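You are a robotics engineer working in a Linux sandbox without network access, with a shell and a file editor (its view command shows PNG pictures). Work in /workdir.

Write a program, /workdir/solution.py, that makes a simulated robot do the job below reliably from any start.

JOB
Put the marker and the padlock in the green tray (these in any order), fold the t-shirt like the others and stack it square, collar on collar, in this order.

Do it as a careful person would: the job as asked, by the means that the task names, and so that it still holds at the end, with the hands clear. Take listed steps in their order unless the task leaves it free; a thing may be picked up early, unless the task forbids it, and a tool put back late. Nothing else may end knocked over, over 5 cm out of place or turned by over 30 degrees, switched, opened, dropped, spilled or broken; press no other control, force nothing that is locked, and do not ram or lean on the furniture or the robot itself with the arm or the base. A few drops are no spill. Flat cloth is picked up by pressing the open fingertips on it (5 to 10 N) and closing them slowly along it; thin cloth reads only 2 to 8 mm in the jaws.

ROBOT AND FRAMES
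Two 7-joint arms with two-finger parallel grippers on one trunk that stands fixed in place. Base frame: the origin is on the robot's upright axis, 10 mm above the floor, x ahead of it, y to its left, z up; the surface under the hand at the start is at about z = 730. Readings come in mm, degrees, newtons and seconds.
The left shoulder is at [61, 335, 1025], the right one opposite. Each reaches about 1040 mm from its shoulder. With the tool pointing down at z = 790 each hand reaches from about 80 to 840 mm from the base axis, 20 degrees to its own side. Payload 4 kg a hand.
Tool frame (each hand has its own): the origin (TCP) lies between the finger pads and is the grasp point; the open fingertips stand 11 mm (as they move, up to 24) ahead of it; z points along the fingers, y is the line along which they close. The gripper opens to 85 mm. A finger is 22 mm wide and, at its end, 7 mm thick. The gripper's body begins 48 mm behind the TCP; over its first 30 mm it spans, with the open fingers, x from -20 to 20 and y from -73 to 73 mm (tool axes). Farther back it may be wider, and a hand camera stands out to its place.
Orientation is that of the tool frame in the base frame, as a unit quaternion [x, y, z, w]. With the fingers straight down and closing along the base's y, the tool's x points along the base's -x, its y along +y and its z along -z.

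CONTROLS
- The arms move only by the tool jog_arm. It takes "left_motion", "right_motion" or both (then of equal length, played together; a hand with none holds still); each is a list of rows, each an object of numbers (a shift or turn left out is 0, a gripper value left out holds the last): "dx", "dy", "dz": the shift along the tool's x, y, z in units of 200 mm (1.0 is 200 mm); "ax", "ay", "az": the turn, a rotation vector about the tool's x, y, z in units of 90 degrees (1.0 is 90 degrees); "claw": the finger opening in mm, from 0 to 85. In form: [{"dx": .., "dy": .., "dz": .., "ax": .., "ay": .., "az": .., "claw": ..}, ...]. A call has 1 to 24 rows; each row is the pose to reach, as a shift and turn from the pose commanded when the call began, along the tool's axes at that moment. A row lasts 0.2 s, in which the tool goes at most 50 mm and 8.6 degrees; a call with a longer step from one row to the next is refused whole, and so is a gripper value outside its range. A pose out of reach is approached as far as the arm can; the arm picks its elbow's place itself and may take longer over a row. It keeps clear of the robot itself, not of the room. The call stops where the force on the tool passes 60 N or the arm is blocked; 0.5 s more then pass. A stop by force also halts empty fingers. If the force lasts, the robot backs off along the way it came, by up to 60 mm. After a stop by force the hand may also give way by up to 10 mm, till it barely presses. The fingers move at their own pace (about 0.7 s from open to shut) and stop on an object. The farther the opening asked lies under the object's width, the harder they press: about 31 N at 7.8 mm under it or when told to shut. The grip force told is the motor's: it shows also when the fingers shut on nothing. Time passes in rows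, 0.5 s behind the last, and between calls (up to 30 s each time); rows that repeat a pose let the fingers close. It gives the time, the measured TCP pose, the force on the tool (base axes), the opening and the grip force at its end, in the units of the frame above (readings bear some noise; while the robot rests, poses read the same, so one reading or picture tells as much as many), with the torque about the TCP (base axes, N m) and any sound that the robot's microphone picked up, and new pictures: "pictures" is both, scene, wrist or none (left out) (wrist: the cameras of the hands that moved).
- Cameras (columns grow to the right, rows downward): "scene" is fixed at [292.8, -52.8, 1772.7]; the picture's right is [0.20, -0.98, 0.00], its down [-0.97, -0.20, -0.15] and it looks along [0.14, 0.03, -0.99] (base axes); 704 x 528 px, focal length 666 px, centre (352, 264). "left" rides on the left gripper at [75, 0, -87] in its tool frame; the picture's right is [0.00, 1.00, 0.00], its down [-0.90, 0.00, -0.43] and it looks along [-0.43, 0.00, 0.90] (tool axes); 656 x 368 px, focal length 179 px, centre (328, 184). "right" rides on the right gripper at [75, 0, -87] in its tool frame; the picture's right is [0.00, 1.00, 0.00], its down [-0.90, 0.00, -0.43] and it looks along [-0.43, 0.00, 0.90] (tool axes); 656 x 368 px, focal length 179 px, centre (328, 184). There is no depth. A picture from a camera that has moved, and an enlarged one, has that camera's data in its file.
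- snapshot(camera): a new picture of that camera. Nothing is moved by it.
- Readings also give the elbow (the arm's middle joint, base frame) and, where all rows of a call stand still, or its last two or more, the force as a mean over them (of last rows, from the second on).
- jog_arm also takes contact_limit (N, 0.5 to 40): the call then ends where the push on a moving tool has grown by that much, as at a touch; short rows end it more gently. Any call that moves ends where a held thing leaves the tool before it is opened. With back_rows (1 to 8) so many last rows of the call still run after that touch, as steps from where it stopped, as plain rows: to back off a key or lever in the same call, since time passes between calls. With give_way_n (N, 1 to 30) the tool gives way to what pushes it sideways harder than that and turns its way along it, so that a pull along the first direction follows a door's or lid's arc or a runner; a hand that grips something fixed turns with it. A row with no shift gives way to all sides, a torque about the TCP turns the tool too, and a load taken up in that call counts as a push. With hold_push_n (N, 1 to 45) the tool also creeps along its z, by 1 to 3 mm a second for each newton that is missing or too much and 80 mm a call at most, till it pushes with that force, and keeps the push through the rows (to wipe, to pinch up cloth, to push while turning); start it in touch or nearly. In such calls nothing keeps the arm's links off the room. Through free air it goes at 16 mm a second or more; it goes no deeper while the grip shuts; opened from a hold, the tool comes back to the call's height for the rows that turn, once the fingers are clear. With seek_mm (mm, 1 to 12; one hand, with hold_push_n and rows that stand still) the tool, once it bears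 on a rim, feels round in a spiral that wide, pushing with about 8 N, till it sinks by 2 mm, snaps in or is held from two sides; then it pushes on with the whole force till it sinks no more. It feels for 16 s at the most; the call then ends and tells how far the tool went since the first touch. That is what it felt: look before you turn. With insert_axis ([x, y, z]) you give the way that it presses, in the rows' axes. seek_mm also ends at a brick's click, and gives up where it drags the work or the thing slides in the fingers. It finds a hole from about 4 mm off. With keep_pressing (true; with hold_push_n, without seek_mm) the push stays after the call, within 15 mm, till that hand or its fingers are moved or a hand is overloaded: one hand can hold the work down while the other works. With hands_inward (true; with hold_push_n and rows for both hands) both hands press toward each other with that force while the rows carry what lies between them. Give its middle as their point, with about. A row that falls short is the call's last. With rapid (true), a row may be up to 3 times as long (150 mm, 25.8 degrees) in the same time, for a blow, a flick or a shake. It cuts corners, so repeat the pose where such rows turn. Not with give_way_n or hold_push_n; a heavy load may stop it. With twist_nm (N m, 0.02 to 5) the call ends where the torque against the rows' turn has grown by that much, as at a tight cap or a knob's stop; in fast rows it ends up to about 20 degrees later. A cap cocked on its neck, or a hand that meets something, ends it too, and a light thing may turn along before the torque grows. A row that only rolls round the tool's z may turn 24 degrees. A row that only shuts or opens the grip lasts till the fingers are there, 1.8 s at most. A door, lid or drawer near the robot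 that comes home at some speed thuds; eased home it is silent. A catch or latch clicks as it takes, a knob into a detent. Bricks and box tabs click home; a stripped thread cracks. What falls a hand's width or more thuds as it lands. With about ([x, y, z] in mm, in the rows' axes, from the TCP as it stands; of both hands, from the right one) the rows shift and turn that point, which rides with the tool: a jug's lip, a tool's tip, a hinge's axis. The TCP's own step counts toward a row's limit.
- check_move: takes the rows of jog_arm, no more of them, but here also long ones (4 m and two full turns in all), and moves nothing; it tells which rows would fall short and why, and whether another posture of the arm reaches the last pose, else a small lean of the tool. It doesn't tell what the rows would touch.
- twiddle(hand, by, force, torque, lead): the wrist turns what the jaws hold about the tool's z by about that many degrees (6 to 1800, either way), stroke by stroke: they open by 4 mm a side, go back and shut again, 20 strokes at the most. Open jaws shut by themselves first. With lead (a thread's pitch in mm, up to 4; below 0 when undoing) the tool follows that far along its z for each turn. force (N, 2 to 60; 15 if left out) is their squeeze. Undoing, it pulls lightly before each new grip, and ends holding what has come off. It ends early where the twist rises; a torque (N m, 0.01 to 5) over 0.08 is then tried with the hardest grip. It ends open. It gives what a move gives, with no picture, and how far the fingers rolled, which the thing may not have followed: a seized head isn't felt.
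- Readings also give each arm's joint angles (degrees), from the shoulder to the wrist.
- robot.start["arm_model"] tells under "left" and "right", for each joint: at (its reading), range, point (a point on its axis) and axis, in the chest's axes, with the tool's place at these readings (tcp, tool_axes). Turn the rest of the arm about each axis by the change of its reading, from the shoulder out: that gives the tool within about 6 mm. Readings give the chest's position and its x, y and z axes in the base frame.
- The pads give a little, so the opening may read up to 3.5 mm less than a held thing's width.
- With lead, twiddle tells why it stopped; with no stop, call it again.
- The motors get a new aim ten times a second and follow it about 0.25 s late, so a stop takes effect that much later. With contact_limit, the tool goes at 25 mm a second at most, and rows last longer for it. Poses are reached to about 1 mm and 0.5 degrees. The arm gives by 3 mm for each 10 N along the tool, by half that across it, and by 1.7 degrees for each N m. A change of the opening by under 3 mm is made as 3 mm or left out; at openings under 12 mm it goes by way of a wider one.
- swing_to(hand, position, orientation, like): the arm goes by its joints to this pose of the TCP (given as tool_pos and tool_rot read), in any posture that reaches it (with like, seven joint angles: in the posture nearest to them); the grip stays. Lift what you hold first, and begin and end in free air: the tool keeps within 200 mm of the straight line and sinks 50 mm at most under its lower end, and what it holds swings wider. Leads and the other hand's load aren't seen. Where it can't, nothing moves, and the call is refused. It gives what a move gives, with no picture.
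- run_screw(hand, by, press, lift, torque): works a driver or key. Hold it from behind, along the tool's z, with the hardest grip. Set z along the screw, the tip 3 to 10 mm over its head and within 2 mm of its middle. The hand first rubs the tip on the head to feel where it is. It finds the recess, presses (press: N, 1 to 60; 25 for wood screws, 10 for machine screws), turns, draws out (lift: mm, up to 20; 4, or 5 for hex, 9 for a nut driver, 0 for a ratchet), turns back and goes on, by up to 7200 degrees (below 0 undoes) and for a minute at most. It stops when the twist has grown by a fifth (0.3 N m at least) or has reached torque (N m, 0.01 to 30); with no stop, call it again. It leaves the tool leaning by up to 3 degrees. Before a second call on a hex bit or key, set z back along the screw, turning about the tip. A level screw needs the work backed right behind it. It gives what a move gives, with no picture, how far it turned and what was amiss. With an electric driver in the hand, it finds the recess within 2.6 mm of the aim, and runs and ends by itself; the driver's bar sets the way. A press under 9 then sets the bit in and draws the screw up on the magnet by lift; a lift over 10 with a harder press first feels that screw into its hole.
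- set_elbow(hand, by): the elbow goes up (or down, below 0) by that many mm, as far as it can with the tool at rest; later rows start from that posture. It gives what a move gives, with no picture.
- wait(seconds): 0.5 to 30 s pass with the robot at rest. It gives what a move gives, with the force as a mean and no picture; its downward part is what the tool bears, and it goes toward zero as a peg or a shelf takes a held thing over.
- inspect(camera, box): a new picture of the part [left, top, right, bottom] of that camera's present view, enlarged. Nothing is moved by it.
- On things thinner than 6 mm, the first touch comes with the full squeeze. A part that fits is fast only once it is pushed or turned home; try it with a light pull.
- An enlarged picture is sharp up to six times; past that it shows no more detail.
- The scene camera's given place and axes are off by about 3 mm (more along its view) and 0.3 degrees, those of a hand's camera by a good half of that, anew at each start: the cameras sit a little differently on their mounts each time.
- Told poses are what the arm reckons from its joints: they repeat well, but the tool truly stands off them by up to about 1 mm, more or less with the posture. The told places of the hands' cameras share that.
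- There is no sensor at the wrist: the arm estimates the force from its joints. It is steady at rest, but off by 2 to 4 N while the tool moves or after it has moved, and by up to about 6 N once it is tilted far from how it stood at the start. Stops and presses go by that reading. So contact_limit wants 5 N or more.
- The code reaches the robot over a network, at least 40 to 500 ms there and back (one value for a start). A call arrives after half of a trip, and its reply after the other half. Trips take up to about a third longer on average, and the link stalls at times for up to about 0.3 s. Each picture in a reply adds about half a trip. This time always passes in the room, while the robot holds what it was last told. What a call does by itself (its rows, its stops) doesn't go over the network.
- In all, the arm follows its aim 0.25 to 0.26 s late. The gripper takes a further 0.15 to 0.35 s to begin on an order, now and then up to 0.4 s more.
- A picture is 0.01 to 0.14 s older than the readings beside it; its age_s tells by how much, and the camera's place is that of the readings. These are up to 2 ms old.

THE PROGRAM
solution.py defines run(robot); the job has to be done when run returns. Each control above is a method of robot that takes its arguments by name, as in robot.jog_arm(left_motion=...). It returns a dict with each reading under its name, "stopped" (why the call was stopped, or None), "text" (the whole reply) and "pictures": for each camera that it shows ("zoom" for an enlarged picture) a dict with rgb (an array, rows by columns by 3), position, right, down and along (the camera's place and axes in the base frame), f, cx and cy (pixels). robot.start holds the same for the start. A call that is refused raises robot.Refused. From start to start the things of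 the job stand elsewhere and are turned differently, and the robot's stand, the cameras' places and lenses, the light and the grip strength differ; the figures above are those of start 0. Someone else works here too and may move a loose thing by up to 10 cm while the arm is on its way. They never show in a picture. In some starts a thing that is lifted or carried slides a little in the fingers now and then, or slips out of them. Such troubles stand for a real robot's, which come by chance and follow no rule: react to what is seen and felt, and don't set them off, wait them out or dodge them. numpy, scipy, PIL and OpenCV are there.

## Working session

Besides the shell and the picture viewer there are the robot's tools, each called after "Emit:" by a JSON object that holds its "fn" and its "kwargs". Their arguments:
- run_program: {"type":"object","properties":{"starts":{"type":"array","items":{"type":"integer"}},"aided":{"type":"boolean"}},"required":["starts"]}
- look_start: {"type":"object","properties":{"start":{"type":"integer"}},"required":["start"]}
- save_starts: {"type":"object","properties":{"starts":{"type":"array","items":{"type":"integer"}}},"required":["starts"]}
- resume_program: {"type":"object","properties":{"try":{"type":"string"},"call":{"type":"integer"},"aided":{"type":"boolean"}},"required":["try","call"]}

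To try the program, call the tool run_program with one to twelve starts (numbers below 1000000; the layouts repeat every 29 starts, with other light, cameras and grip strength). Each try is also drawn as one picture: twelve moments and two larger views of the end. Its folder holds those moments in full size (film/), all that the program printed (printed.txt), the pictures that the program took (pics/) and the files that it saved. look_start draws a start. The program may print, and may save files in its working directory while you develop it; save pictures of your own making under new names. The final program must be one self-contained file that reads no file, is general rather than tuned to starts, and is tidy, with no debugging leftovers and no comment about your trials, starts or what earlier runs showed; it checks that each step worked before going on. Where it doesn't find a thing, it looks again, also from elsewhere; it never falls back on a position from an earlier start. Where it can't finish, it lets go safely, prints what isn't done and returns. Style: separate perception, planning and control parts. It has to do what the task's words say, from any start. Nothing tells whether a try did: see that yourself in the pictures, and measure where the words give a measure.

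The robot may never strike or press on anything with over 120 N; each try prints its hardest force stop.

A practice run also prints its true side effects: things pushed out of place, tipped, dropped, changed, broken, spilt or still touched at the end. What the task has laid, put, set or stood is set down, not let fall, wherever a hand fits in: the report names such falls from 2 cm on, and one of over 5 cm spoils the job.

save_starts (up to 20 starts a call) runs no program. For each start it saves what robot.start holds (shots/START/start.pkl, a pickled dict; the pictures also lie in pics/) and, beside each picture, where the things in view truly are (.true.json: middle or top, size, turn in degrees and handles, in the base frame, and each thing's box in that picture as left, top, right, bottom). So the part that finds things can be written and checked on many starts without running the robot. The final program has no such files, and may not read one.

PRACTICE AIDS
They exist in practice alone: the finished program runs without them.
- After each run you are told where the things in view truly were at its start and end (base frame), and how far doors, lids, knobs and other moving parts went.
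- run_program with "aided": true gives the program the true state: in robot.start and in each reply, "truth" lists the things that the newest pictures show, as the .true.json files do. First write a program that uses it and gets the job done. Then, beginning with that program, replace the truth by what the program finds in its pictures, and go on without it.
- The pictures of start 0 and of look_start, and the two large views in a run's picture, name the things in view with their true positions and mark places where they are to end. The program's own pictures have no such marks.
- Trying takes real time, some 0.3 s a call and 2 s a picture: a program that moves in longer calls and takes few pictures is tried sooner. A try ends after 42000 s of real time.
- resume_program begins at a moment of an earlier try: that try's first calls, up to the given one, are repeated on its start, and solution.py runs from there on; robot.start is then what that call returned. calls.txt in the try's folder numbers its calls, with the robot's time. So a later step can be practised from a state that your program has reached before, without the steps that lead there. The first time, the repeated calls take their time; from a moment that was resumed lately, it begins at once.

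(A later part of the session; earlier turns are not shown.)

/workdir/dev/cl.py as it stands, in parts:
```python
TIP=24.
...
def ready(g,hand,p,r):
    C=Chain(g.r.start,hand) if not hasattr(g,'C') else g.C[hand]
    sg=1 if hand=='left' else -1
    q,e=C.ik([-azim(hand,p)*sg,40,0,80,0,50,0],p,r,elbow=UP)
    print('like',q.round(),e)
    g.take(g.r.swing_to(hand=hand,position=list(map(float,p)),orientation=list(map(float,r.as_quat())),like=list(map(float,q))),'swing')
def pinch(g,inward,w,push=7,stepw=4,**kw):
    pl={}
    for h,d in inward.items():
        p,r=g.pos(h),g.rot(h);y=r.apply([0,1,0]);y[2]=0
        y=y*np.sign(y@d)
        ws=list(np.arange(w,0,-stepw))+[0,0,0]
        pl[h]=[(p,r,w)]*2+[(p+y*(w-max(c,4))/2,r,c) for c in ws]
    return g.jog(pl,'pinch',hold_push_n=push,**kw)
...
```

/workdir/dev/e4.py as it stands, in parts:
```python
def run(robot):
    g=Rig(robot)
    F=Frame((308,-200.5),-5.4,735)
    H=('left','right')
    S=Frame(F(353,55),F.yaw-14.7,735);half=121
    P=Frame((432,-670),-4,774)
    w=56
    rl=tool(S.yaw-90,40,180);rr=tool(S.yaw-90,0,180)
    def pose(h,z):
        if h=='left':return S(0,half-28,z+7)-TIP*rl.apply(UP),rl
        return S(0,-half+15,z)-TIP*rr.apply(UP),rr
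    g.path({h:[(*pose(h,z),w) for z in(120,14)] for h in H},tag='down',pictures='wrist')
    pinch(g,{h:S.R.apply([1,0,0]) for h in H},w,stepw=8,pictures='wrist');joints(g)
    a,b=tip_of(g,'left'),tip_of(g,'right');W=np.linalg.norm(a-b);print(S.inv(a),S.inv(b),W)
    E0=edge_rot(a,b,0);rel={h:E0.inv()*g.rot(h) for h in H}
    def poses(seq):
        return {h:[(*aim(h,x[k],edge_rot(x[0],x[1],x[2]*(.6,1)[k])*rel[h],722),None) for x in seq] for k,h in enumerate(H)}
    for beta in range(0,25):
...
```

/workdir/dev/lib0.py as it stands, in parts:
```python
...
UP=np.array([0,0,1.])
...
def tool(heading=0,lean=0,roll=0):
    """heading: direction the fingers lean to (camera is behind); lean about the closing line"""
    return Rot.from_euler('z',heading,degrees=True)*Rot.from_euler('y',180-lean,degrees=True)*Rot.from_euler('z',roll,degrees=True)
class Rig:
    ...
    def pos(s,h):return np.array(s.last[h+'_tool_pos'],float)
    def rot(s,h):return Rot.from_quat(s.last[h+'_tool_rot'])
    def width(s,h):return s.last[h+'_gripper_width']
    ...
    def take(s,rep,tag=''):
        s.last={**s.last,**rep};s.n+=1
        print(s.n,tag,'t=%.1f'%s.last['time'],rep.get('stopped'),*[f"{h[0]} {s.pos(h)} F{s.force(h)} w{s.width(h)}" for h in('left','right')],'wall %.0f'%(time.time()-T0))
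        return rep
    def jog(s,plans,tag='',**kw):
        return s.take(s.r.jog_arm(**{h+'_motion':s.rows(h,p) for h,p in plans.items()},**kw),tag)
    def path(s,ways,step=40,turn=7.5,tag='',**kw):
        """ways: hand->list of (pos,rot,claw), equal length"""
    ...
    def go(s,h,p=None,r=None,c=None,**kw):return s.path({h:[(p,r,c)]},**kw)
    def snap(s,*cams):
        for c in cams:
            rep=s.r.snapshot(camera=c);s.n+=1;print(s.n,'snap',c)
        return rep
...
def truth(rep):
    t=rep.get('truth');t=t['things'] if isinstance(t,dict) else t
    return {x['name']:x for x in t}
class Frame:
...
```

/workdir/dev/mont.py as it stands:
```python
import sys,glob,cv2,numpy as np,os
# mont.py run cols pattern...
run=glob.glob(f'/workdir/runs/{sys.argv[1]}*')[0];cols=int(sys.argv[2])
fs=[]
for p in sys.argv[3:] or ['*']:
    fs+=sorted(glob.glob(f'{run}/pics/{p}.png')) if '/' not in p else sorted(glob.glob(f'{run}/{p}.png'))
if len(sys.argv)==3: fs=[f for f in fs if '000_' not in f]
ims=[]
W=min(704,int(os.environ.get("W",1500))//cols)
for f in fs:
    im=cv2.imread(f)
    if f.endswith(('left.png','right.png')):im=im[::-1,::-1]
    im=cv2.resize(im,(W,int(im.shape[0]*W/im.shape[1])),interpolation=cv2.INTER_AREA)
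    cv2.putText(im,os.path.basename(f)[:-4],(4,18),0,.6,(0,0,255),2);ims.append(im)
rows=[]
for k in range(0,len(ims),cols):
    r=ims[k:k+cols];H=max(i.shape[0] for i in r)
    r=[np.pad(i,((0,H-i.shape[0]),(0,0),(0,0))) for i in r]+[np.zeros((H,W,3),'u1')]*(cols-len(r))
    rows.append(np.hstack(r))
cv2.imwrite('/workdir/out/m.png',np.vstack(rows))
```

```bash
cd /workdir; sed -i "s/rl=tool(S.yaw-90,40,180)/rl=tool(S.yaw-72,40,180)/; s/x\[2\]\*(.6,1)\[k\]/x[2]*(.0,.8)[k]/" dev/e4.py; python3 - <<'E'
s=open('/workdir/dev/lib0.py').read()
s=s.replace("        return rep\n    def jog","        [print('    !',l) for l in rep['text'].split('\\n') if not l.startswith(('time','left_','right_','chest','truth'))]\n        return rep\n    def jog")
open('/workdir/dev/lib0.py','w').write(s)
E
cat dev/lib0.py dev/kin.py dev/cl.py dev/e4.py > solution.py
```

```text
(no output)
```

Emit:
{"fn": "resume_program", "kwargs": {"try": "006_start18", "call": 15, "aided": true}}

```text
start 18: the program ran to its end; ended at 97 s after 9 calls; force stops 0; side effects: none; picture: runs/008_start18/film.png
truly, at the start (base frame, mm): marker middle [376.0, 141.0, 745.0], turned -8.0 degrees; finds top [575.0, 166.0, 739.0], turned -95.0 degrees; padlock middle [433.0, 232.0, 743.0], turned 7.0 degrees; blue t-shirt middle [673.0, -235.0, 737.0], its own corners (two of the hem, then the upper outer ends) [[285.0, -448.0, 737.0], [331.0, 47.0, 737.0], [888.0, 109.0, 737.0], [821.0, -612.0, 736.0]], the middle of its top edge [985.0, -264.0, 737.0], 100% lying open; green tray middle [575.0, 166.0, 750.0], turned -95.0 degrees
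truly, at the end (base frame, mm): marker middle [376.0, 141.0, 745.0], turned -8.0 degrees; finds top [575.0, 166.0, 739.0], turned -95.0 degrees; padlock middle [433.0, 232.0, 743.0], turned 7.0 degrees; blue t-shirt middle [424.0, -630.0, 781.0], its own corners (two of the hem, then the upper outer ends) [[554.0, -456.0, 737.0], [536.0, -776.0, 787.0], [481.0, -625.0, 794.0], [569.0, -488.0, 739.0]], the middle of its top edge [590.0, -665.0, 776.0], 32% lying open; folded blue t-shirt middle [432.0, -670.0, 764.0], turned -94.0 degrees; folded blue t-shirt middle [449.0, -666.0, 744.0], turned -96.0 degrees; green tray middle [575.0, 166.0, 750.0], turned -95.0 degrees
: 0, 'foot_top_z': [755.0, 774.0]}
    {'name': 'folded blue t-shirt', 'centre': [449.0, -666.0, 744.0], 'size': [286.0, 372.0, 20.0], 'yaw': -96.0, 'tilt': 0, 'foot_top_z': [732.0, 757.0]}
   q [66.3, 67.4, 13.7, 27.8, -24.4, 35.0, 9.7] [-48.8, 23.6, 4.6, 90.5, -24.5, 45.9, -14.2]
7 lay t=84.3 None l [ 272.6 -545.3  805.5] F[ 3.7 -0.6  3.8] w3.6 r [ 248.4 -754.3  805.5] F[-0.6 -0.7  2.5] w6.4 wall 344
    ! left joints allow a turn about the tool's z of: [200.0, -200.0]
    ! right joints allow a turn about the tool's z of: [230.0, -240.0]
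    {'name': 'blue t-shirt', 'centre': [424.0, -631.0, 781.0], 'corners': [[265.0, -522.0, 781.0], [255.0, -774.0, 795.0], [553.0, -815.0, 775.0], [535.0, -425.0, 747.0]], 'top_z': 808.0, 'own_corners': [[554.0, -455.0, 737.0], [535.0, -776.0, 788.0], [481.0, -625.0, 794.0], [570.0, -488.0, 740.0]], 'lies_open': 0.32, 'neck': [591.0, -666.0, 776.0]}
    {'name': 'folded blue t-shirt', 'centre': [432.0, -670.0, 764.0], 'size': [286.0, 372.0, 20.0], 'yaw': -94.0, 'tilt': 0, 'foot_top_z': [755.0, 774.0]}
    {'name': 'folded blue t-shirt', 'centre': [449.0, -666.0, 744.0], 'size': [286.0, 372.0, 20.0], 'yaw': -96.0, 'tilt': 0, 'foot_top_z': [732.0, 757.0]}
   q [81.1, 72.7, 16.0, 39.2, -23.5, 27.9, 9.6] [-99.8, 42.6, -14.8, 114.4, -56.4, 32.2, 46.8]
8 release t=89.7 None l [ 222.7 -541.3  893.3] F[0.3 0.8 0.5] w25.6 r [ 198.8 -751.2  894.7] F[-1.9 -3.  -1.2] w25.6 wall 434
    ! left joints allow a turn about the tool's z of: [190.0, -190.0]
    ! right joints allow a turn about the tool's z of: [230.0, -240.0]
9 park t=96.5 None l [ 379.   158.3 1001.1] F[ 0.8 -0.7 -0.7] w85.2 r [ 491.  -675.3 1013.7] F[-1.4 -0.6  0.1] w85.2 wall 439
    ! left joints allow a turn about the tool's z of: [150.0, -190.0]
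    ! right joints allow a turn about the tool's z of: [250.0, -190.0]
    {'name': 'blue t-shirt', 'centre': [424.0, -630.0, 781.0], 'corners': [[263.0, -524.0, 783.0], [256.0, -774.0, 796.0], [554.0, -815.0, 775.0], [535.0, -425.0, 746.0]], 'top_z': 808.0, 'own_corners': [[554.0, -456.0, 737.0], [536.0, -776.0, 787.0], [481.0, -625.0, 794.0], [569.0, -488.0, 739.0]], 'lies_open': 0.32, 'neck': [590.0, -665.0, 776.0]}
    {'name': 'folded blue t-shirt', 'centre': [432.0, -670.0, 764.0], 'size': [286.0, 372.0, 20.0], 'yaw': -94.0, 'tilt': 0, 'foot_top_z': [755.0, 774.0]}
    {'name': 'folded blue t-shirt', 'centre': [449.0, -666.0, 744.0], 'size': [286.0, 372.0, 20.0], 'yaw': -96.0, 'tilt': 0, 'foot_top_z': [732.0, 757.0]}
```

```bash
cd /workdir; grep -v -e "folded" -e allow runs/008_start18/printed.txt | head -14;  ls runs/008_start18/pics/*.png | xargs -n1 basename | tr '\n' ' '; W=1800 python3 dev/mont.py 008 4 '027_*' '029_*t' '03[0-3]_scene'  '03[0-3]_left' '035_[rs]*' '030_right' '033_right'
```

```text
1 down t=64.8 None l [697.3 -74.8 773.6] F[-0.1 -0.1 -1.4] w56.0 r [ 628.5 -280.1  773.4] F[-1.8 -1.9  1.2] w56.0 wall 21
2 pinch t=67.9 None l [724.5 -91.4 763.4] F[-1.8  0.6  7.3] w3.6 r [ 653.9 -288.7  764.3] F[-4.1 -0.5  7.3] w6.8 wall 78
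   q [15.8, 79.2, -10.0, 31.2, -33.1, 62.6, 88.8] [10.2, 55.3, 12.5, 72.9, -13.0, 52.8, -105.2]
[30.96089351 88.02583382 10.11895976] [  27.77645457 -106.64201724    5.30047965] 194.75351252320567
beta 10
3 lift t=69.9 None l [734.1 -96.4 891. ] F[-0.8 -2.  -1. ] w3.2 r [ 665.4 -293.7  896.7] F[-1.  -0.9 -1. ] w6.8 wall 115
4 lift t=72.6 None l [ 753.3 -102.  1189.1] F[ 2.1 -1.4 -0.3] w3.2 r [ 687.3 -302.3 1193.6] F[-1.4 -0.7 -2.7] w6.8 wall 156
    {'name': 'blue t-shirt', 'centre': [737.0, -191.0, 1009.0], 'corners': [[658.0, -286.0, 853.0], [738.0, -346.0, 890.0], [856.0, -83.0, 877.0], [712.0, -42.0, 849.0]], 'top_z': 1190.0, 'own_corners': [[738.0, -77.0, 827.0], [669.0, -294.0, 850.0], [736.0, -165.0, 950.0], [773.0, -97.0, 848.0]], 'lies_open': 0.1, 'neck': [736.0, -204.0, 850.0]}
   q [15.8, 51.5, -11.2, 24.5, -32.0, 67.2, 67.3] [5.4, 41.0, 15.6, 20.2, -12.7, 105.2, -109.7]
5 carry t=77.6 None l [ 622.9 -503.6 1121. ] F[ 0.6 -1.4  0.3] w3.2 r [ 645.3 -709.8 1172.7] F[-2.3  0.7 -0.7] w6.4 wall 223
    {'name': 'blue t-shirt', 'centre': [649.0, -620.0, 966.0], 'corners': [[576.0, -488.0, 773.0], [615.0, -761.0, 831.0], [712.0, -790.0, 869.0], [729.0, -494.0, 820.0]], 'top_z': 1165.0, 'own_corners': [[610.0, -481.0, 756.0], [628.0, -761.0, 829.0], [644.0, -615.0, 904.0], [643.0, -514.0, 787.0]], 'lies_open': 0.1, 'neck': [659.0, -664.0, 815.0]}
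   q [54.0, 67.3, -1.3, 24.9, -31.6, 9.5, 32.1] [-31.8, 44.1, 11.8, 21.1, -12.1, 92.6, -46.6]
6 lay t=81.1 None l [ 460.7 -523.6  966.1] F[-0.8 -1.4 -0.9] w3.2 r [ 477.3 -729.4 1006. ] F[-2.7 -0.5  0.7] w6.4 wall 284
    {'name': 'blue t-shirt', 'centre': [517.0, -631.0, 830.0], 'corners': [[484.0, -449.0, 774.0], [462.0, -764.0, 809.0], [631.0, -781.0, 760.0], [584.0, -451.0, 741.0]], 'top_z': 999.0, 'own_corners': [[588.0, -467.0, 737.0], [572.0, -771.0, 776.0], [536.0, -631.0, 784.0], [604.0, -505.0, 736.0]], 'lies_open': 0.19, 'neck': [626.0, -662.0, 751.0]}
026_scene.png 027_left.png 027_right.png 029_left.png 029_right.png 030_left.png 030_right.png 030_scene.png 031_left.png 031_right.png 031_scene.png 032_left.png 032_right.png 032_scene.png 033_left.png 033_right.png 033_scene.png 034_left.png 034_right.png 034_scene.png 035_left.png 035_right.png 037_left.png 037_right.png 037_scene.png 
```

View /workdir/out/m.png

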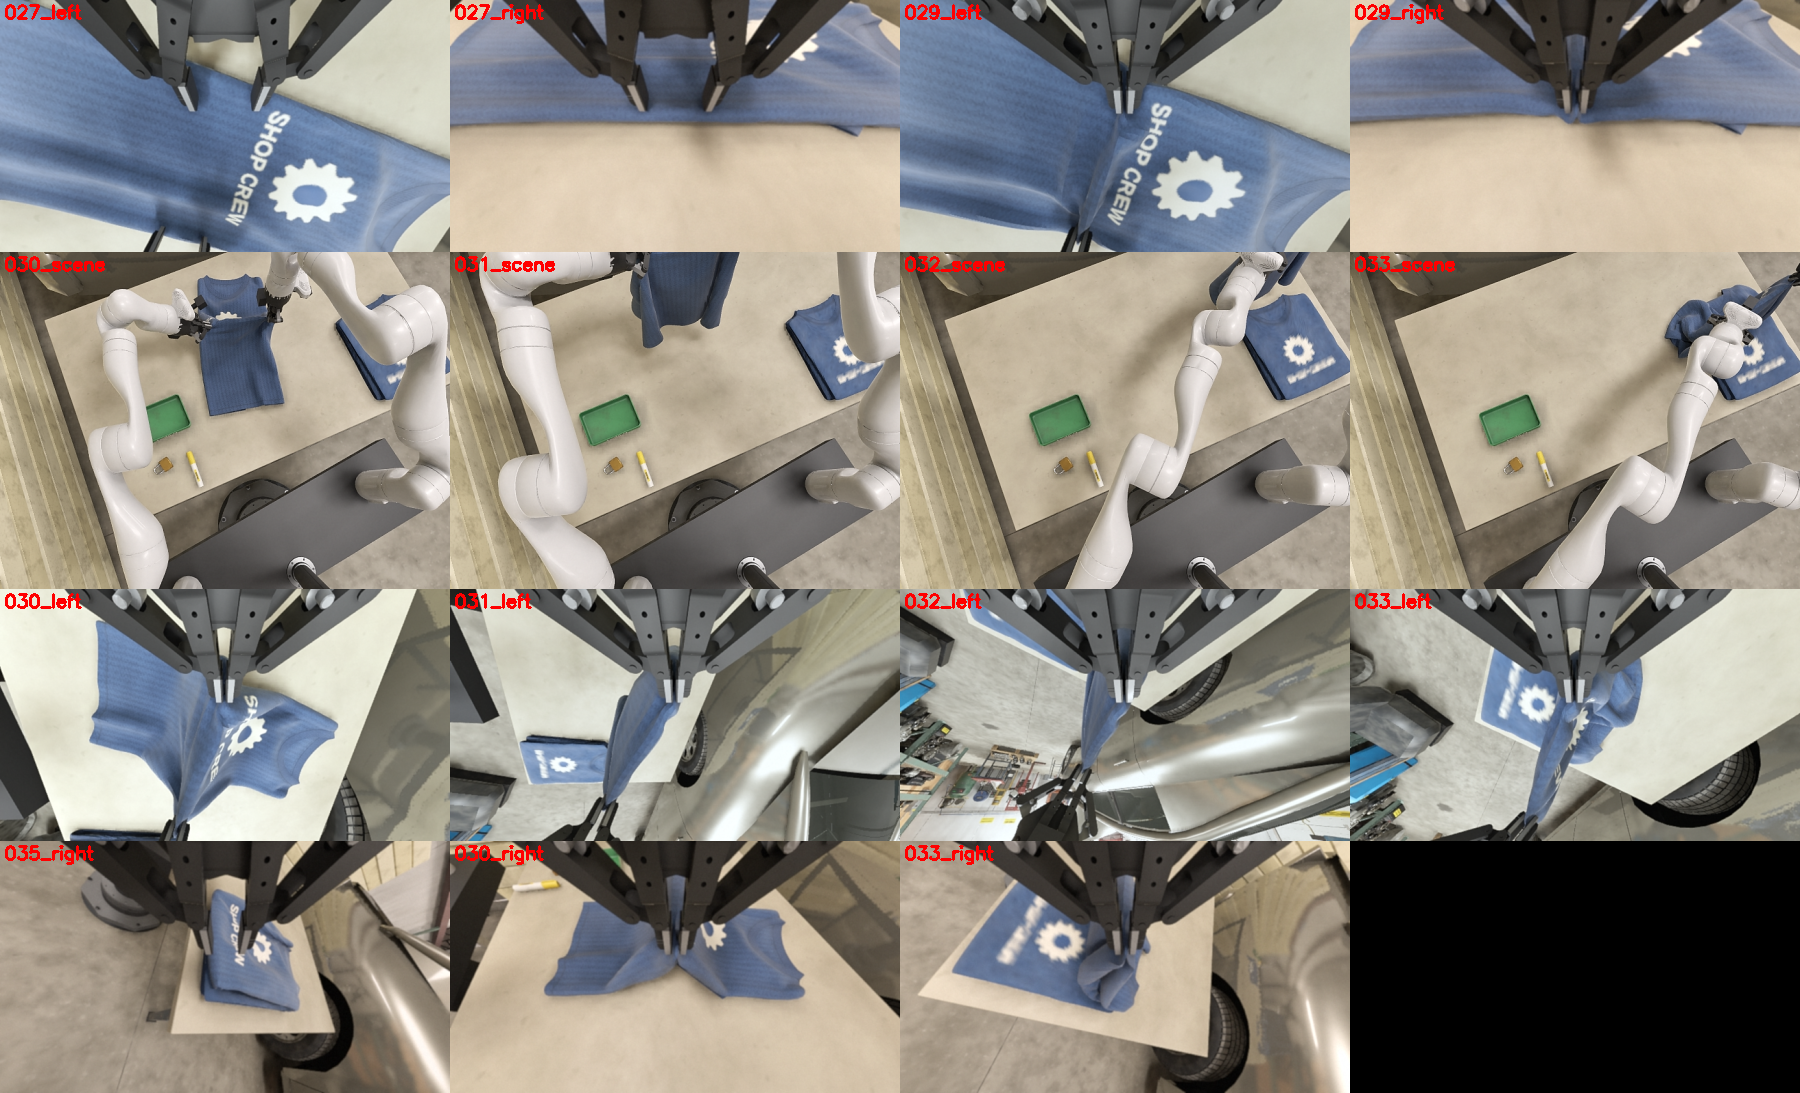

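```bash
cd /workdir; W=1400 python3 dev/mont.py 008 2 '037_[rs]*'
```

```text
(no output)
```

View /workdir/out/m.png

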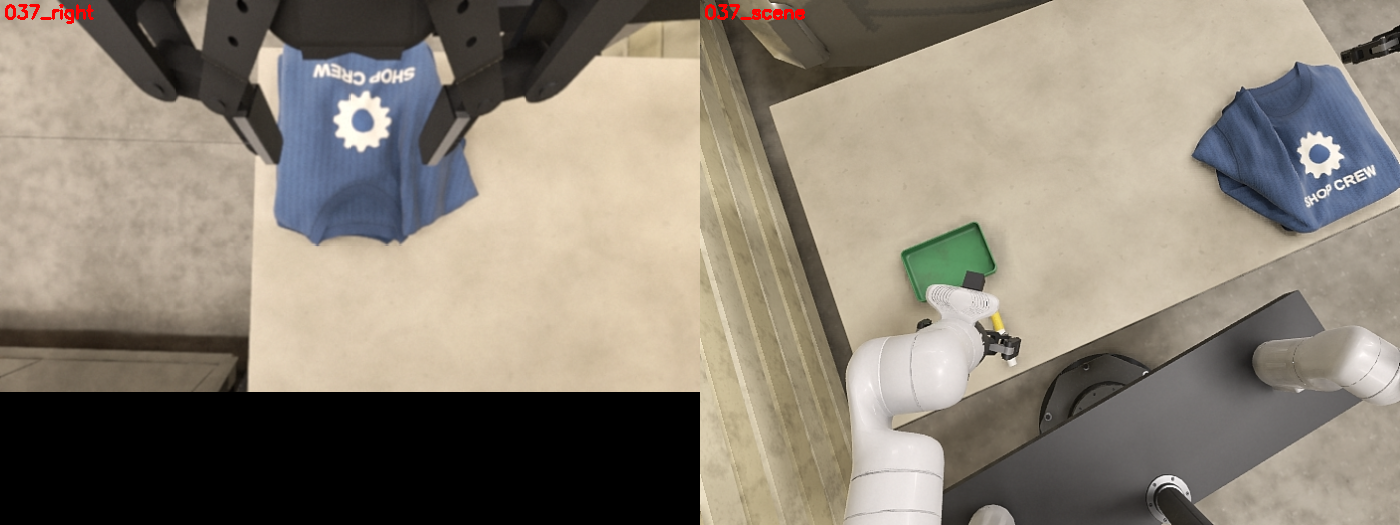

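```bash
cd /workdir; sed -i "s/('time','left_','right_','chest','truth')/('time','left','right','chest','truth')/" dev/lib0.py; cat > dev/e5.py <<'E'
def run(robot):
    g=Rig(robot)
    F=Frame((308,-200.5),-5.4,735)
    H=('left','right')
    S=Frame(F(353,55),F.yaw-14.7,735)
    r=tool(S.yaw-90,0,180)
    for s,hl,hr,dl,dr,w,f in [(-230,127,128,45,30,56,20),(-120,124,122,30,45,84,7)]:
        def pose(h,z):
            return (S(s,hl-dl,z) if h=='left' else S(s,-hr+dr,z))-TIP*r.apply(UP),r
        g.path({h:[(*pose(h,z),w) for z in(80,12-(w>70)*8)] for h in H},tag='down')
        p0={h:g.pos(h) for h in H}
        pinch(g,{h:S.R.apply([1,0,0]) for h in H},w,push=f,stepw=8,pictures='wrist')
        print('RESULT',dl,dr,w,f,g.width('left'),g.width('right'))
        ws=np.arange(10,w+1,8.)
        g.jog({h:[(g.pos(h)-S.R.apply([1,0,0])*(c-4)/2,g.rot(h),c) for c in ws] for h in H},'unpinch',hold_push_n=5)
        g.path({h:[(g.pos(h)+UP*70,None,None)] for h in H},tag='up',pictures='wrist')
E
cat dev/lib0.py dev/kin.py dev/cl.py dev/e5.py > solution.py
```

```text
(no output)
```

Emit:
{"fn": "resume_program", "kwargs": {"try": "006_start18", "call": 15, "aided": true}}

```text
start 18: the program ran to its end; ended at 84 s after 8 calls; force stops 0; side effects: none; picture: runs/009_start18/film.png
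truly, at the start (base frame, mm): marker middle [376.0, 141.0, 745.0], turned -8.0 degrees; finds top [575.0, 166.0, 739.0], turned -95.0 degrees; padlock middle [433.0, 232.0, 743.0], turned 7.0 degrees; blue t-shirt middle [673.0, -235.0, 737.0], its own corners (two of the hem, then the upper outer ends) [[285.0, -448.0, 737.0], [331.0, 47.0, 737.0], [888.0, 109.0, 737.0], [821.0, -612.0, 736.0]], the middle of its top edge [985.0, -264.0, 737.0], 100% lying open; green tray middle [575.0, 166.0, 750.0], turned -95.0 degrees
truly, at the end (base frame, mm): marker middle [376.0, 141.0, 745.0], turned -8.0 degrees; finds top [575.0, 166.0, 739.0], turned -95.0 degrees; padlock middle [433.0, 232.0, 743.0], turned 7.0 degrees; blue t-shirt middle [701.0, -196.0, 742.0], its own corners (two of the hem, then the upper outer ends) [[376.0, -66.0, 737.0], [366.0, -131.0, 740.0], [891.0, -192.0, 752.0], [821.0, -363.0, 736.0]], the middle of its top edge [988.0, -292.0, 737.0], 48% lying open; green tray middle [575.0, 166.0, 750.0], turned -95.0 degrees
1 down t=64.8 None l [476.8 -22.6 770.6] F[ 1.4 -0.3 -0.1] w56.0 r [ 415.6 -192.8  771.1] F[-2.  -1.3  0.7] w56.0 wall 20
2 pinch t=69.0 None l [504.7 -34.7 762.8] F[-1.3 -1.2 20.9] w8.0 r [ 441.4 -200.   763. ] F[-5.5 -0.1 19.3] w7.6 wall 111
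RESULT 45 30 56 20 8.0 7.6
3 unpinch t=70.9 None l [479.9 -23.3 761. ] F[ 2.2 -1.   3.2] w50.4 r [ 418.9 -193.9  761.5] F[-0.5 -1.8  2.9] w50.4 wall 149
4 up t=72.7 None l [479.7 -23.2 829. ] F[ 2.  -0.3  1. ] w50.4 r [ 418.4 -194.5  831.2] F[-1.3 -0.7 -2.1] w50.4 wall 164
5 down t=75.1 None l [584.5 -49.8 764.6] F[0.1 0.4 0. ] w84.4 r [ 525.8 -210.1  763.3] F[-1.8 -1.7 -0.3] w84.4 wall 178
6 pinch t=79.7 None l [623.5 -65.  763.6] F[ 1. -1.  7.] w9.2 r [ 564.2 -222.6  763.9] F[-3.4 -0.5  7.3] w8.4 wall 268
RESULT 30 45 84 7 9.2 8.4
7 unpinch t=82.4 None l [584.6 -50.1 754.3] F[ 0.8 -0.1  0.1] w82.0 r [ 526.2 -210.2  756.8] F[-1.8 -0.2  0.1] w82.4 wall 315
8 up t=83.4 None l [585.7 -49.5 824.1] F[ 0.6 -0.3  0.3] w82.0 r [ 525.9 -210.4  827.9] F[-1.  -2.  -2.7] w82.4 wall 326
```

```bash
cd /workdir; W=1600 python3 dev/mont.py 009 4 '*_left' '*_right'
```

```text
(no output)
```

View /workdir/out/m.png

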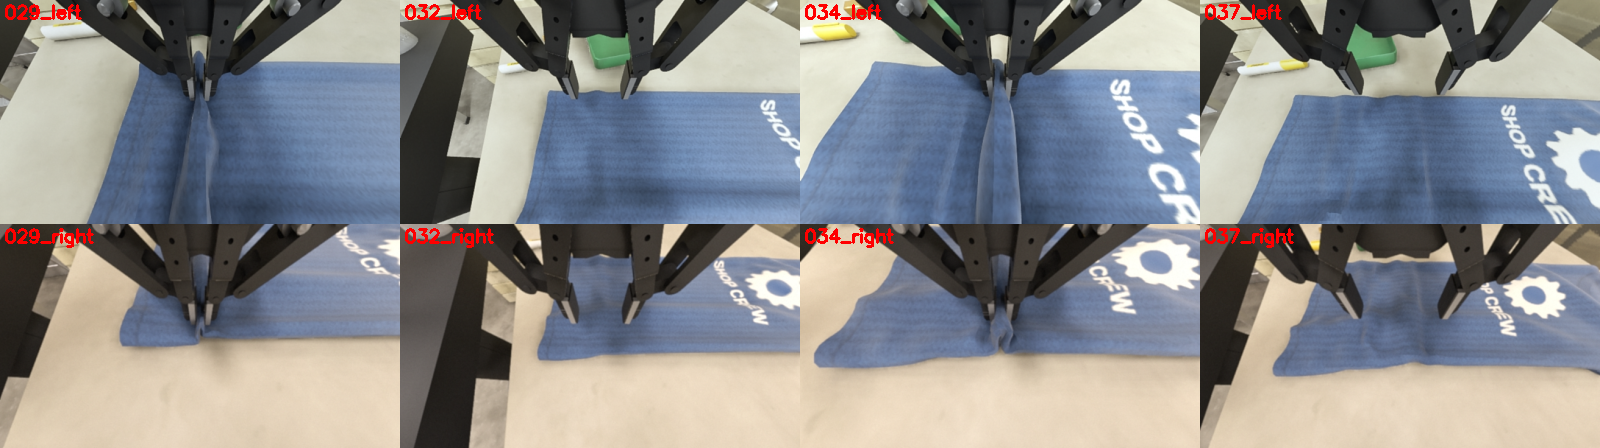

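```bash
cd /workdir
cat > dev/e6.py <<'E'
def run(robot):
    g=Rig(robot);T=truth(robot.start);rng=np.random.default_rng(int(robot.start['left_tool_pos'][0]*10))
    s=T['blue t-shirt'];oc=np.array(s['own_corners']);o=(oc[0]+oc[1])/2;u=np.array(s['neck'])-o
    z=T['green tray']['foot_top_z'][0];F=Frame(o,np.degrees(np.arctan2(u[1],u[0])),z)
    tr=np.array(T['green tray']['centre']);data=[]
    def keep(tag,rep,h):data.append((tag,rep['pictures'][h],rep.get('truth')))
    ready(g,'right',np.array([o[0]+170,o[1]-60,z+380]),tool(0,8,180))
    ready(g,'left',np.array([tr[0]-100,tr[1]+30,z+370]),tool(0,0,180))
    keep('things',g.snap('left'),'left')
    keep('near',g.snap('right'),'right')
    keep('far',g.go('right',np.array([min(o[0]+480,770),o[1]-30,z+330]),tool(0,28,180),pictures='wrist'),'right')
    p=F(170,-455)
    keep('pile1',g.go('right',p+[30,0,370],tool(0,0,180),pictures='wrist'),'right')
    keep('pile2',g.go('right',p+[0,-40,330],tool(-90,4,180),pictures='wrist'),'right')
    for n in('padlock','marker'):
        c=np.array(T[n]['centre']);y=T[n]['yaw']+(90 if n=='padlock' else 0)
        y=(y+20+90)%180-90-20
        keep(n+'0',g.go('left',np.r_[np.maximum(c[:2]+rng.normal(0,8,2),[320,-999]),z+150],tool(0,0,180),pictures='wrist'),'left')
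        keep(n+'1',g.go('left',np.r_[np.maximum(c[:2]+rng.normal(0,3,2),[320,-999]),z+90],tool(y,0,180),pictures='wrist'),'left')
    pickle.dump(data,open('views.pkl','wb'))
E
cat dev/lib0.py dev/kin.py dev/cl.py dev/e6.py | sed 's/^        print(s.n,tag/        if rep.get("stopped"):print(s.n,tag/; s/;print(s.n,.snap.,c)//; s/^    print(.like.*//' > solution.py
```

```text
(no output)
```

Emit:
{"fn": "run_program", "kwargs": {"starts": [0,1,2,3,5,10,16,21], "aided": true}}

```text
start 0: the program ran to its end; ended at 33 s after 11 calls; force stops 0; side effects: none; picture: runs/010_start0/film.png
truly, at the start (base frame, mm): marker middle [413.0, 58.0, 740.0], turned -25.0 degrees; finds top [553.0, 100.0, 734.0], turned -91.0 degrees; padlock middle [413.0, 250.0, 738.0], turned -57.0 degrees; blue t-shirt middle [683.0, -291.0, 733.0], its own corners (two of the hem, then the upper outer ends) [[313.0, -536.0, 732.0], [319.0, -39.0, 732.0], [870.0, 68.0, 732.0], [861.0, -656.0, 732.0]], the middle of its top edge [997.0, -295.0, 732.0], 100% lying open; green tray middle [553.0, 100.0, 745.0], turned -91.0 degrees
truly, at the end (base frame, mm): marker middle [413.0, 58.0, 740.0], turned -25.0 degrees; finds top [553.0, 100.0, 734.0], turned -91.0 degrees; padlock middle [413.0, 250.0, 738.0], turned -57.0 degrees; blue t-shirt middle [683.0, -291.0, 733.0], its own corners (two of the hem, then the upper outer ends) [[313.0, -536.0, 732.0], [319.0, -39.0, 732.0], [870.0, 68.0, 732.0], [861.0, -656.0, 732.0]], the middle of its top edge [997.0, -295.0, 732.0], 100% lying open; green tray middle [553.0, 100.0, 745.0], turned -91.0 degrees; folded blue t-shirt middle [471.0, -736.0, 760.0], turned -89.0 degrees; folded blue t-shirt middle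 [488.0, -730.0, 740.0], turned -91.0 degrees

start 1: the program ran to its end; ended at 34 s after 11 calls; force stops 0; side effects: none; picture: runs/010_start1/film.png
truly, at the start (base frame, mm): marker middle [473.0, 297.0, 743.0], turned -158.0 degrees; finds top [528.0, 100.0, 737.0], turned -93.0 degrees; padlock middle [325.0, 147.0, 741.0], turned -35.0 degrees; blue t-shirt middle [643.0, -297.0, 736.0], its own corners (two of the hem, then the upper outer ends) [[264.0, -526.0, 735.0], [289.0, -30.0, 735.0], [843.0, 56.0, 735.0], [807.0, -667.0, 735.0]], the middle of its top edge [956.0, -312.0, 735.0], 100% lying open; green tray middle [528.0, 100.0, 748.0], turned -93.0 degrees
truly, at the end (base frame, mm): marker middle [473.0, 297.0, 743.0], turned -158.0 degrees; finds top [528.0, 100.0, 737.0], turned -93.0 degrees; padlock middle [325.0, 147.0, 741.0], turned -35.0 degrees; blue t-shirt middle [643.0, -297.0, 736.0], its own corners (two of the hem, then the upper outer ends) [[264.0, -526.0, 735.0], [289.0, -30.0, 735.0], [843.0, 56.0, 735.0], [807.0, -667.0, 735.0]], the middle of its top edge [956.0, -312.0, 735.0], 100% lying open; green tray middle [528.0, 100.0, 748.0], turned -93.0 degrees; folded blue t-shirt middle [416.0, -715.0, 763.0], turned -93.0 degrees; folded blue t-shirt middle [433.0, -712.0, 742.0], turned -95.0 degrees

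start 2: the program ran to its end; ended at 34 s after 11 calls; force stops 0; side effects: none; picture: runs/010_start2/film.png
truly, at the start (base frame, mm): marker middle [364.0, -14.0, 743.0], turned 15.0 degrees; finds top [543.0, 91.0, 738.0], turned -84.0 degrees; padlock middle [404.0, 234.0, 742.0], turned 116.0 degrees; blue t-shirt middle [717.0, -283.0, 736.0], its own corners (two of the hem, then the upper outer ends) [[377.0, -568.0, 736.0], [326.0, -73.0, 736.0], [861.0, 96.0, 735.0], [935.0, -625.0, 735.0]], the middle of its top edge [1028.0, -251.0, 735.0], 100% lying open; green tray middle [543.0, 91.0, 749.0], turned -84.0 degrees
truly, at the end (base frame, mm): marker middle [364.0, -14.0, 743.0], turned 15.0 degrees; finds top [543.0, 91.0, 738.0], turned -84.0 degrees; padlock middle [404.0, 234.0, 742.0], turned 116.0 degrees; blue t-shirt middle [717.0, -283.0, 736.0], its own corners (two of the hem, then the upper outer ends) [[377.0, -568.0, 736.0], [326.0, -73.0, 736.0], [861.0, 96.0, 735.0], [935.0, -625.0, 735.0]], the middle of its top edge [1028.0, -251.0, 735.0], 100% lying open; green tray middle [543.0, 91.0, 749.0], turned -84.0 degrees; folded blue t-shirt middle [565.0, -737.0, 763.0], turned -84.0 degrees; folded blue t-shirt middle [582.0, -731.0, 743.0], turned -86.0 degrees

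start 3: the program ran to its end; ended at 38 s after 11 calls; force stops 0; side effects: none; picture: runs/010_start3/film.png
truly, at the start (base frame, mm): marker middle [382.0, 4.0, 751.0], turned 7.0 degrees; finds top [581.0, 47.0, 745.0], turned -97.0 degrees; padlock middle [512.0, 231.0, 749.0], turned 52.0 degrees; blue t-shirt middle [668.0, -356.0, 743.0], its own corners (two of the hem, then the upper outer ends) [[273.0, -559.0, 743.0], [333.0, -65.0, 743.0], [892.0, -19.0, 743.0], [805.0, -738.0, 742.0]], the middle of its top edge [978.0, -394.0, 743.0], 100% lying open; green tray middle [581.0, 47.0, 756.0], turned -97.0 degrees
truly, at the end (base frame, mm): marker middle [382.0, 4.0, 751.0], turned 7.0 degrees; finds top [581.0, 47.0, 745.0], turned -97.0 degrees; padlock middle [512.0, 231.0, 749.0], turned 52.0 degrees; blue t-shirt middle [668.0, -356.0, 743.0], its own corners (two of the hem, then the upper outer ends) [[273.0, -559.0, 743.0], [333.0, -65.0, 743.0], [892.0, -19.0, 743.0], [805.0, -738.0, 742.0]], the middle of its top edge [978.0, -394.0, 743.0], 100% lying open; green tray middle [581.0, 47.0, 756.0], turned -97.0 degrees; folded blue t-shirt middle [415.0, -763.0, 771.0], turned -96.0 degrees; folded blue t-shirt middle [433.0, -760.0, 750.0], turned -98.0 degrees

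start 5: the program ran to its end; ended at 34 s after 11 calls; force stops 0; side effects: none; picture: runs/010_start5/film.png
truly, at the start (base frame, mm): marker middle [364.0, 292.0, 743.0], turned -151.0 degrees; finds top [514.0, 214.0, 738.0], turned -90.0 degrees; padlock middle [398.0, 140.0, 742.0], turned -86.0 degrees; blue t-shirt middle [651.0, -175.0, 736.0], its own corners (two of the hem, then the upper outer ends) [[285.0, -426.0, 736.0], [282.0, 71.0, 736.0], [831.0, 188.0, 735.0], [836.0, -536.0, 735.0]], the middle of its top edge [964.0, -173.0, 735.0], 100% lying open; green tray middle [514.0, 214.0, 749.0], turned -90.0 degrees
truly, at the end (base frame, mm): marker middle [364.0, 292.0, 743.0], turned -151.0 degrees; finds top [514.0, 214.0, 738.0], turned -90.0 degrees; padlock middle [398.0, 140.0, 742.0], turned -86.0 degrees; blue t-shirt middle [651.0, -175.0, 736.0], its own corners (two of the hem, then the upper outer ends) [[285.0, -426.0, 736.0], [282.0, 71.0, 736.0], [831.0, 188.0, 735.0], [836.0, -536.0, 735.0]], the middle of its top edge [964.0, -173.0, 735.0], 100% lying open; green tray middle [514.0, 214.0, 749.0], turned -90.0 degrees; folded blue t-shirt middle [457.0, -612.0, 763.0], turned -86.0 degrees; folded blue t-shirt middle [472.0, -603.0, 743.0], turned -88.0 degrees

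start 10: the program ran to its end; ended at 44 s after 11 calls; force stops 0; side effects: none; picture: runs/010_start10/film.png
truly, at the start (base frame, mm): marker middle [359.0, 257.0, 742.0], turned 29.0 degrees; finds top [536.0, 299.0, 736.0], turned -89.0 degrees; padlock middle [346.0, 422.0, 740.0], turned -177.0 degrees; blue t-shirt middle [680.0, -88.0, 734.0], its own corners (two of the hem, then the upper outer ends) [[319.0, -345.0, 734.0], [308.0, 152.0, 734.0], [854.0, 278.0, 734.0], [871.0, -446.0, 734.0]], the middle of its top edge [993.0, -81.0, 734.0], 100% lying open; green tray middle [536.0, 299.0, 747.0], turned -89.0 degrees
truly, at the end (base frame, mm): marker middle [359.0, 257.0, 742.0], turned 29.0 degrees; finds top [536.0, 299.0, 736.0], turned -89.0 degrees; padlock middle [346.0, 422.0, 740.0], turned -177.0 degrees; blue t-shirt middle [680.0, -88.0, 734.0], its own corners (two of the hem, then the upper outer ends) [[319.0, -345.0, 734.0], [308.0, 152.0, 734.0], [854.0, 278.0, 734.0], [871.0, -446.0, 734.0]], the middle of its top edge [993.0, -81.0, 734.0], 100% lying open; green tray middle [536.0, 299.0, 747.0], turned -89.0 degrees; folded blue t-shirt middle [488.0, -527.0, 762.0], turned -87.0 degrees; folded blue t-shirt middle [505.0, -521.0, 741.0], turned -90.0 degrees

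start 16: the program ran to its end; ended at 35 s after 11 calls; force stops 0; side effects: none; picture: runs/010_start16/film.png
truly, at the start (base frame, mm): marker middle [352.0, 183.0, 747.0], turned 27.0 degrees; finds top [504.0, 232.0, 742.0], turned -83.0 degrees; padlock middle [318.0, 302.0, 746.0], turned -59.0 degrees; blue t-shirt middle [683.0, -140.0, 740.0], its own corners (two of the hem, then the upper outer ends) [[347.0, -430.0, 739.0], [290.0, 64.0, 739.0], [822.0, 241.0, 739.0], [906.0, -478.0, 739.0]], the middle of its top edge [994.0, -104.0, 739.0], 100% lying open; green tray middle [504.0, 232.0, 753.0], turned -83.0 degrees
truly, at the end (base frame, mm): marker middle [352.0, 183.0, 747.0], turned 27.0 degrees; finds top [504.0, 232.0, 742.0], turned -83.0 degrees; padlock middle [318.0, 302.0, 746.0], turned -59.0 degrees; blue t-shirt middle [683.0, -140.0, 740.0], its own corners (two of the hem, then the upper outer ends) [[347.0, -430.0, 739.0], [290.0, 64.0, 739.0], [822.0, 241.0, 739.0], [906.0, -478.0, 739.0]], the middle of its top edge [994.0, -104.0, 739.0], 100% lying open; green tray middle [504.0, 232.0, 753.0], turned -83.0 degrees; folded blue t-shirt middle [530.0, -618.0, 767.0], turned -82.0 degrees; folded blue t-shirt middle [546.0, -612.0, 747.0], turned -85.0 degrees

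start 21: the program ran to its end; ended at 40 s after 11 calls; force stops 0; side effects: none; picture: runs/010_start21/film.png
truly, at the start (base frame, mm): marker middle [278.0, 177.0, 741.0], turned 10.0 degrees; finds top [469.0, 234.0, 736.0], turned -91.0 degrees; padlock middle [280.0, 377.0, 740.0], turned 170.0 degrees; blue t-shirt middle [595.0, -159.0, 734.0], its own corners (two of the hem, then the upper outer ends) [[221.0, -399.0, 733.0], [233.0, 99.0, 733.0], [785.0, 199.0, 733.0], [768.0, -525.0, 733.0]], the middle of its top edge [908.0, -166.0, 733.0], 100% lying open; green tray middle [469.0, 234.0, 747.0], turned -91.0 degrees
truly, at the end (base frame, mm): marker middle [278.0, 177.0, 741.0], turned 10.0 degrees; finds top [469.0, 234.0, 736.0], turned -91.0 degrees; padlock middle [280.0, 377.0, 740.0], turned 170.0 degrees; blue t-shirt middle [595.0, -159.0, 734.0], its own corners (two of the hem, then the upper outer ends) [[221.0, -399.0, 733.0], [233.0, 99.0, 733.0], [785.0, 199.0, 733.0], [768.0, -525.0, 733.0]], the middle of its top edge [908.0, -166.0, 733.0], 100% lying open; green tray middle [469.0, 234.0, 747.0], turned -91.0 degrees; folded blue t-shirt middle [383.0, -588.0, 761.0], turned -90.0 degrees; folded blue t-shirt middle [400.0, -583.0, 741.0], turned -93.0 degrees
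```

```bash
cd /workdir; ls -d runs/*; ls -la --time-style=full-iso runs/*/views.pkl
```

```text
runs/002_start1
runs/004_start18
runs/005_start18
runs/006_start18
runs/007_start18
runs/008_start18
runs/009_start18
runs/010_start0
runs/010_start1
runs/010_start10
runs/010_start16
runs/010_start2
runs/010_start21
runs/010_start3
runs/010_start5
-rw-r--r-- 1 agent agent 6531754 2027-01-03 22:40:04.139835121 +0000 runs/010_start0/views.pkl
-rw-r--r-- 1 agent agent 6531754 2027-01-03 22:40:03.422812342 +0000 runs/010_start1/views.pkl
-rw-r--r-- 1 agent agent 6531754 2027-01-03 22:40:09.991313946 +0000 runs/010_start10/views.pkl
-rw-r--r-- 1 agent agent 6531754 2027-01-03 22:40:15.378350419 +0000 runs/010_start16/views.pkl
-rw-r--r-- 1 agent agent 6531754 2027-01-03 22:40:03.486812345 +0000 runs/010_start2/views.pkl
-rw-r--r-- 1 agent agent 6531754 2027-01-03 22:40:08.629772003 +0000 runs/010_start21/views.pkl
-rw-r--r-- 1 agent agent 6531754 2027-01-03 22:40:05.611399324 +0000 runs/010_start3/views.pkl
-rw-r--r-- 1 agent agent 6531754 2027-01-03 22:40:15.614924519 +0000 runs/010_start5/views.pkl
```

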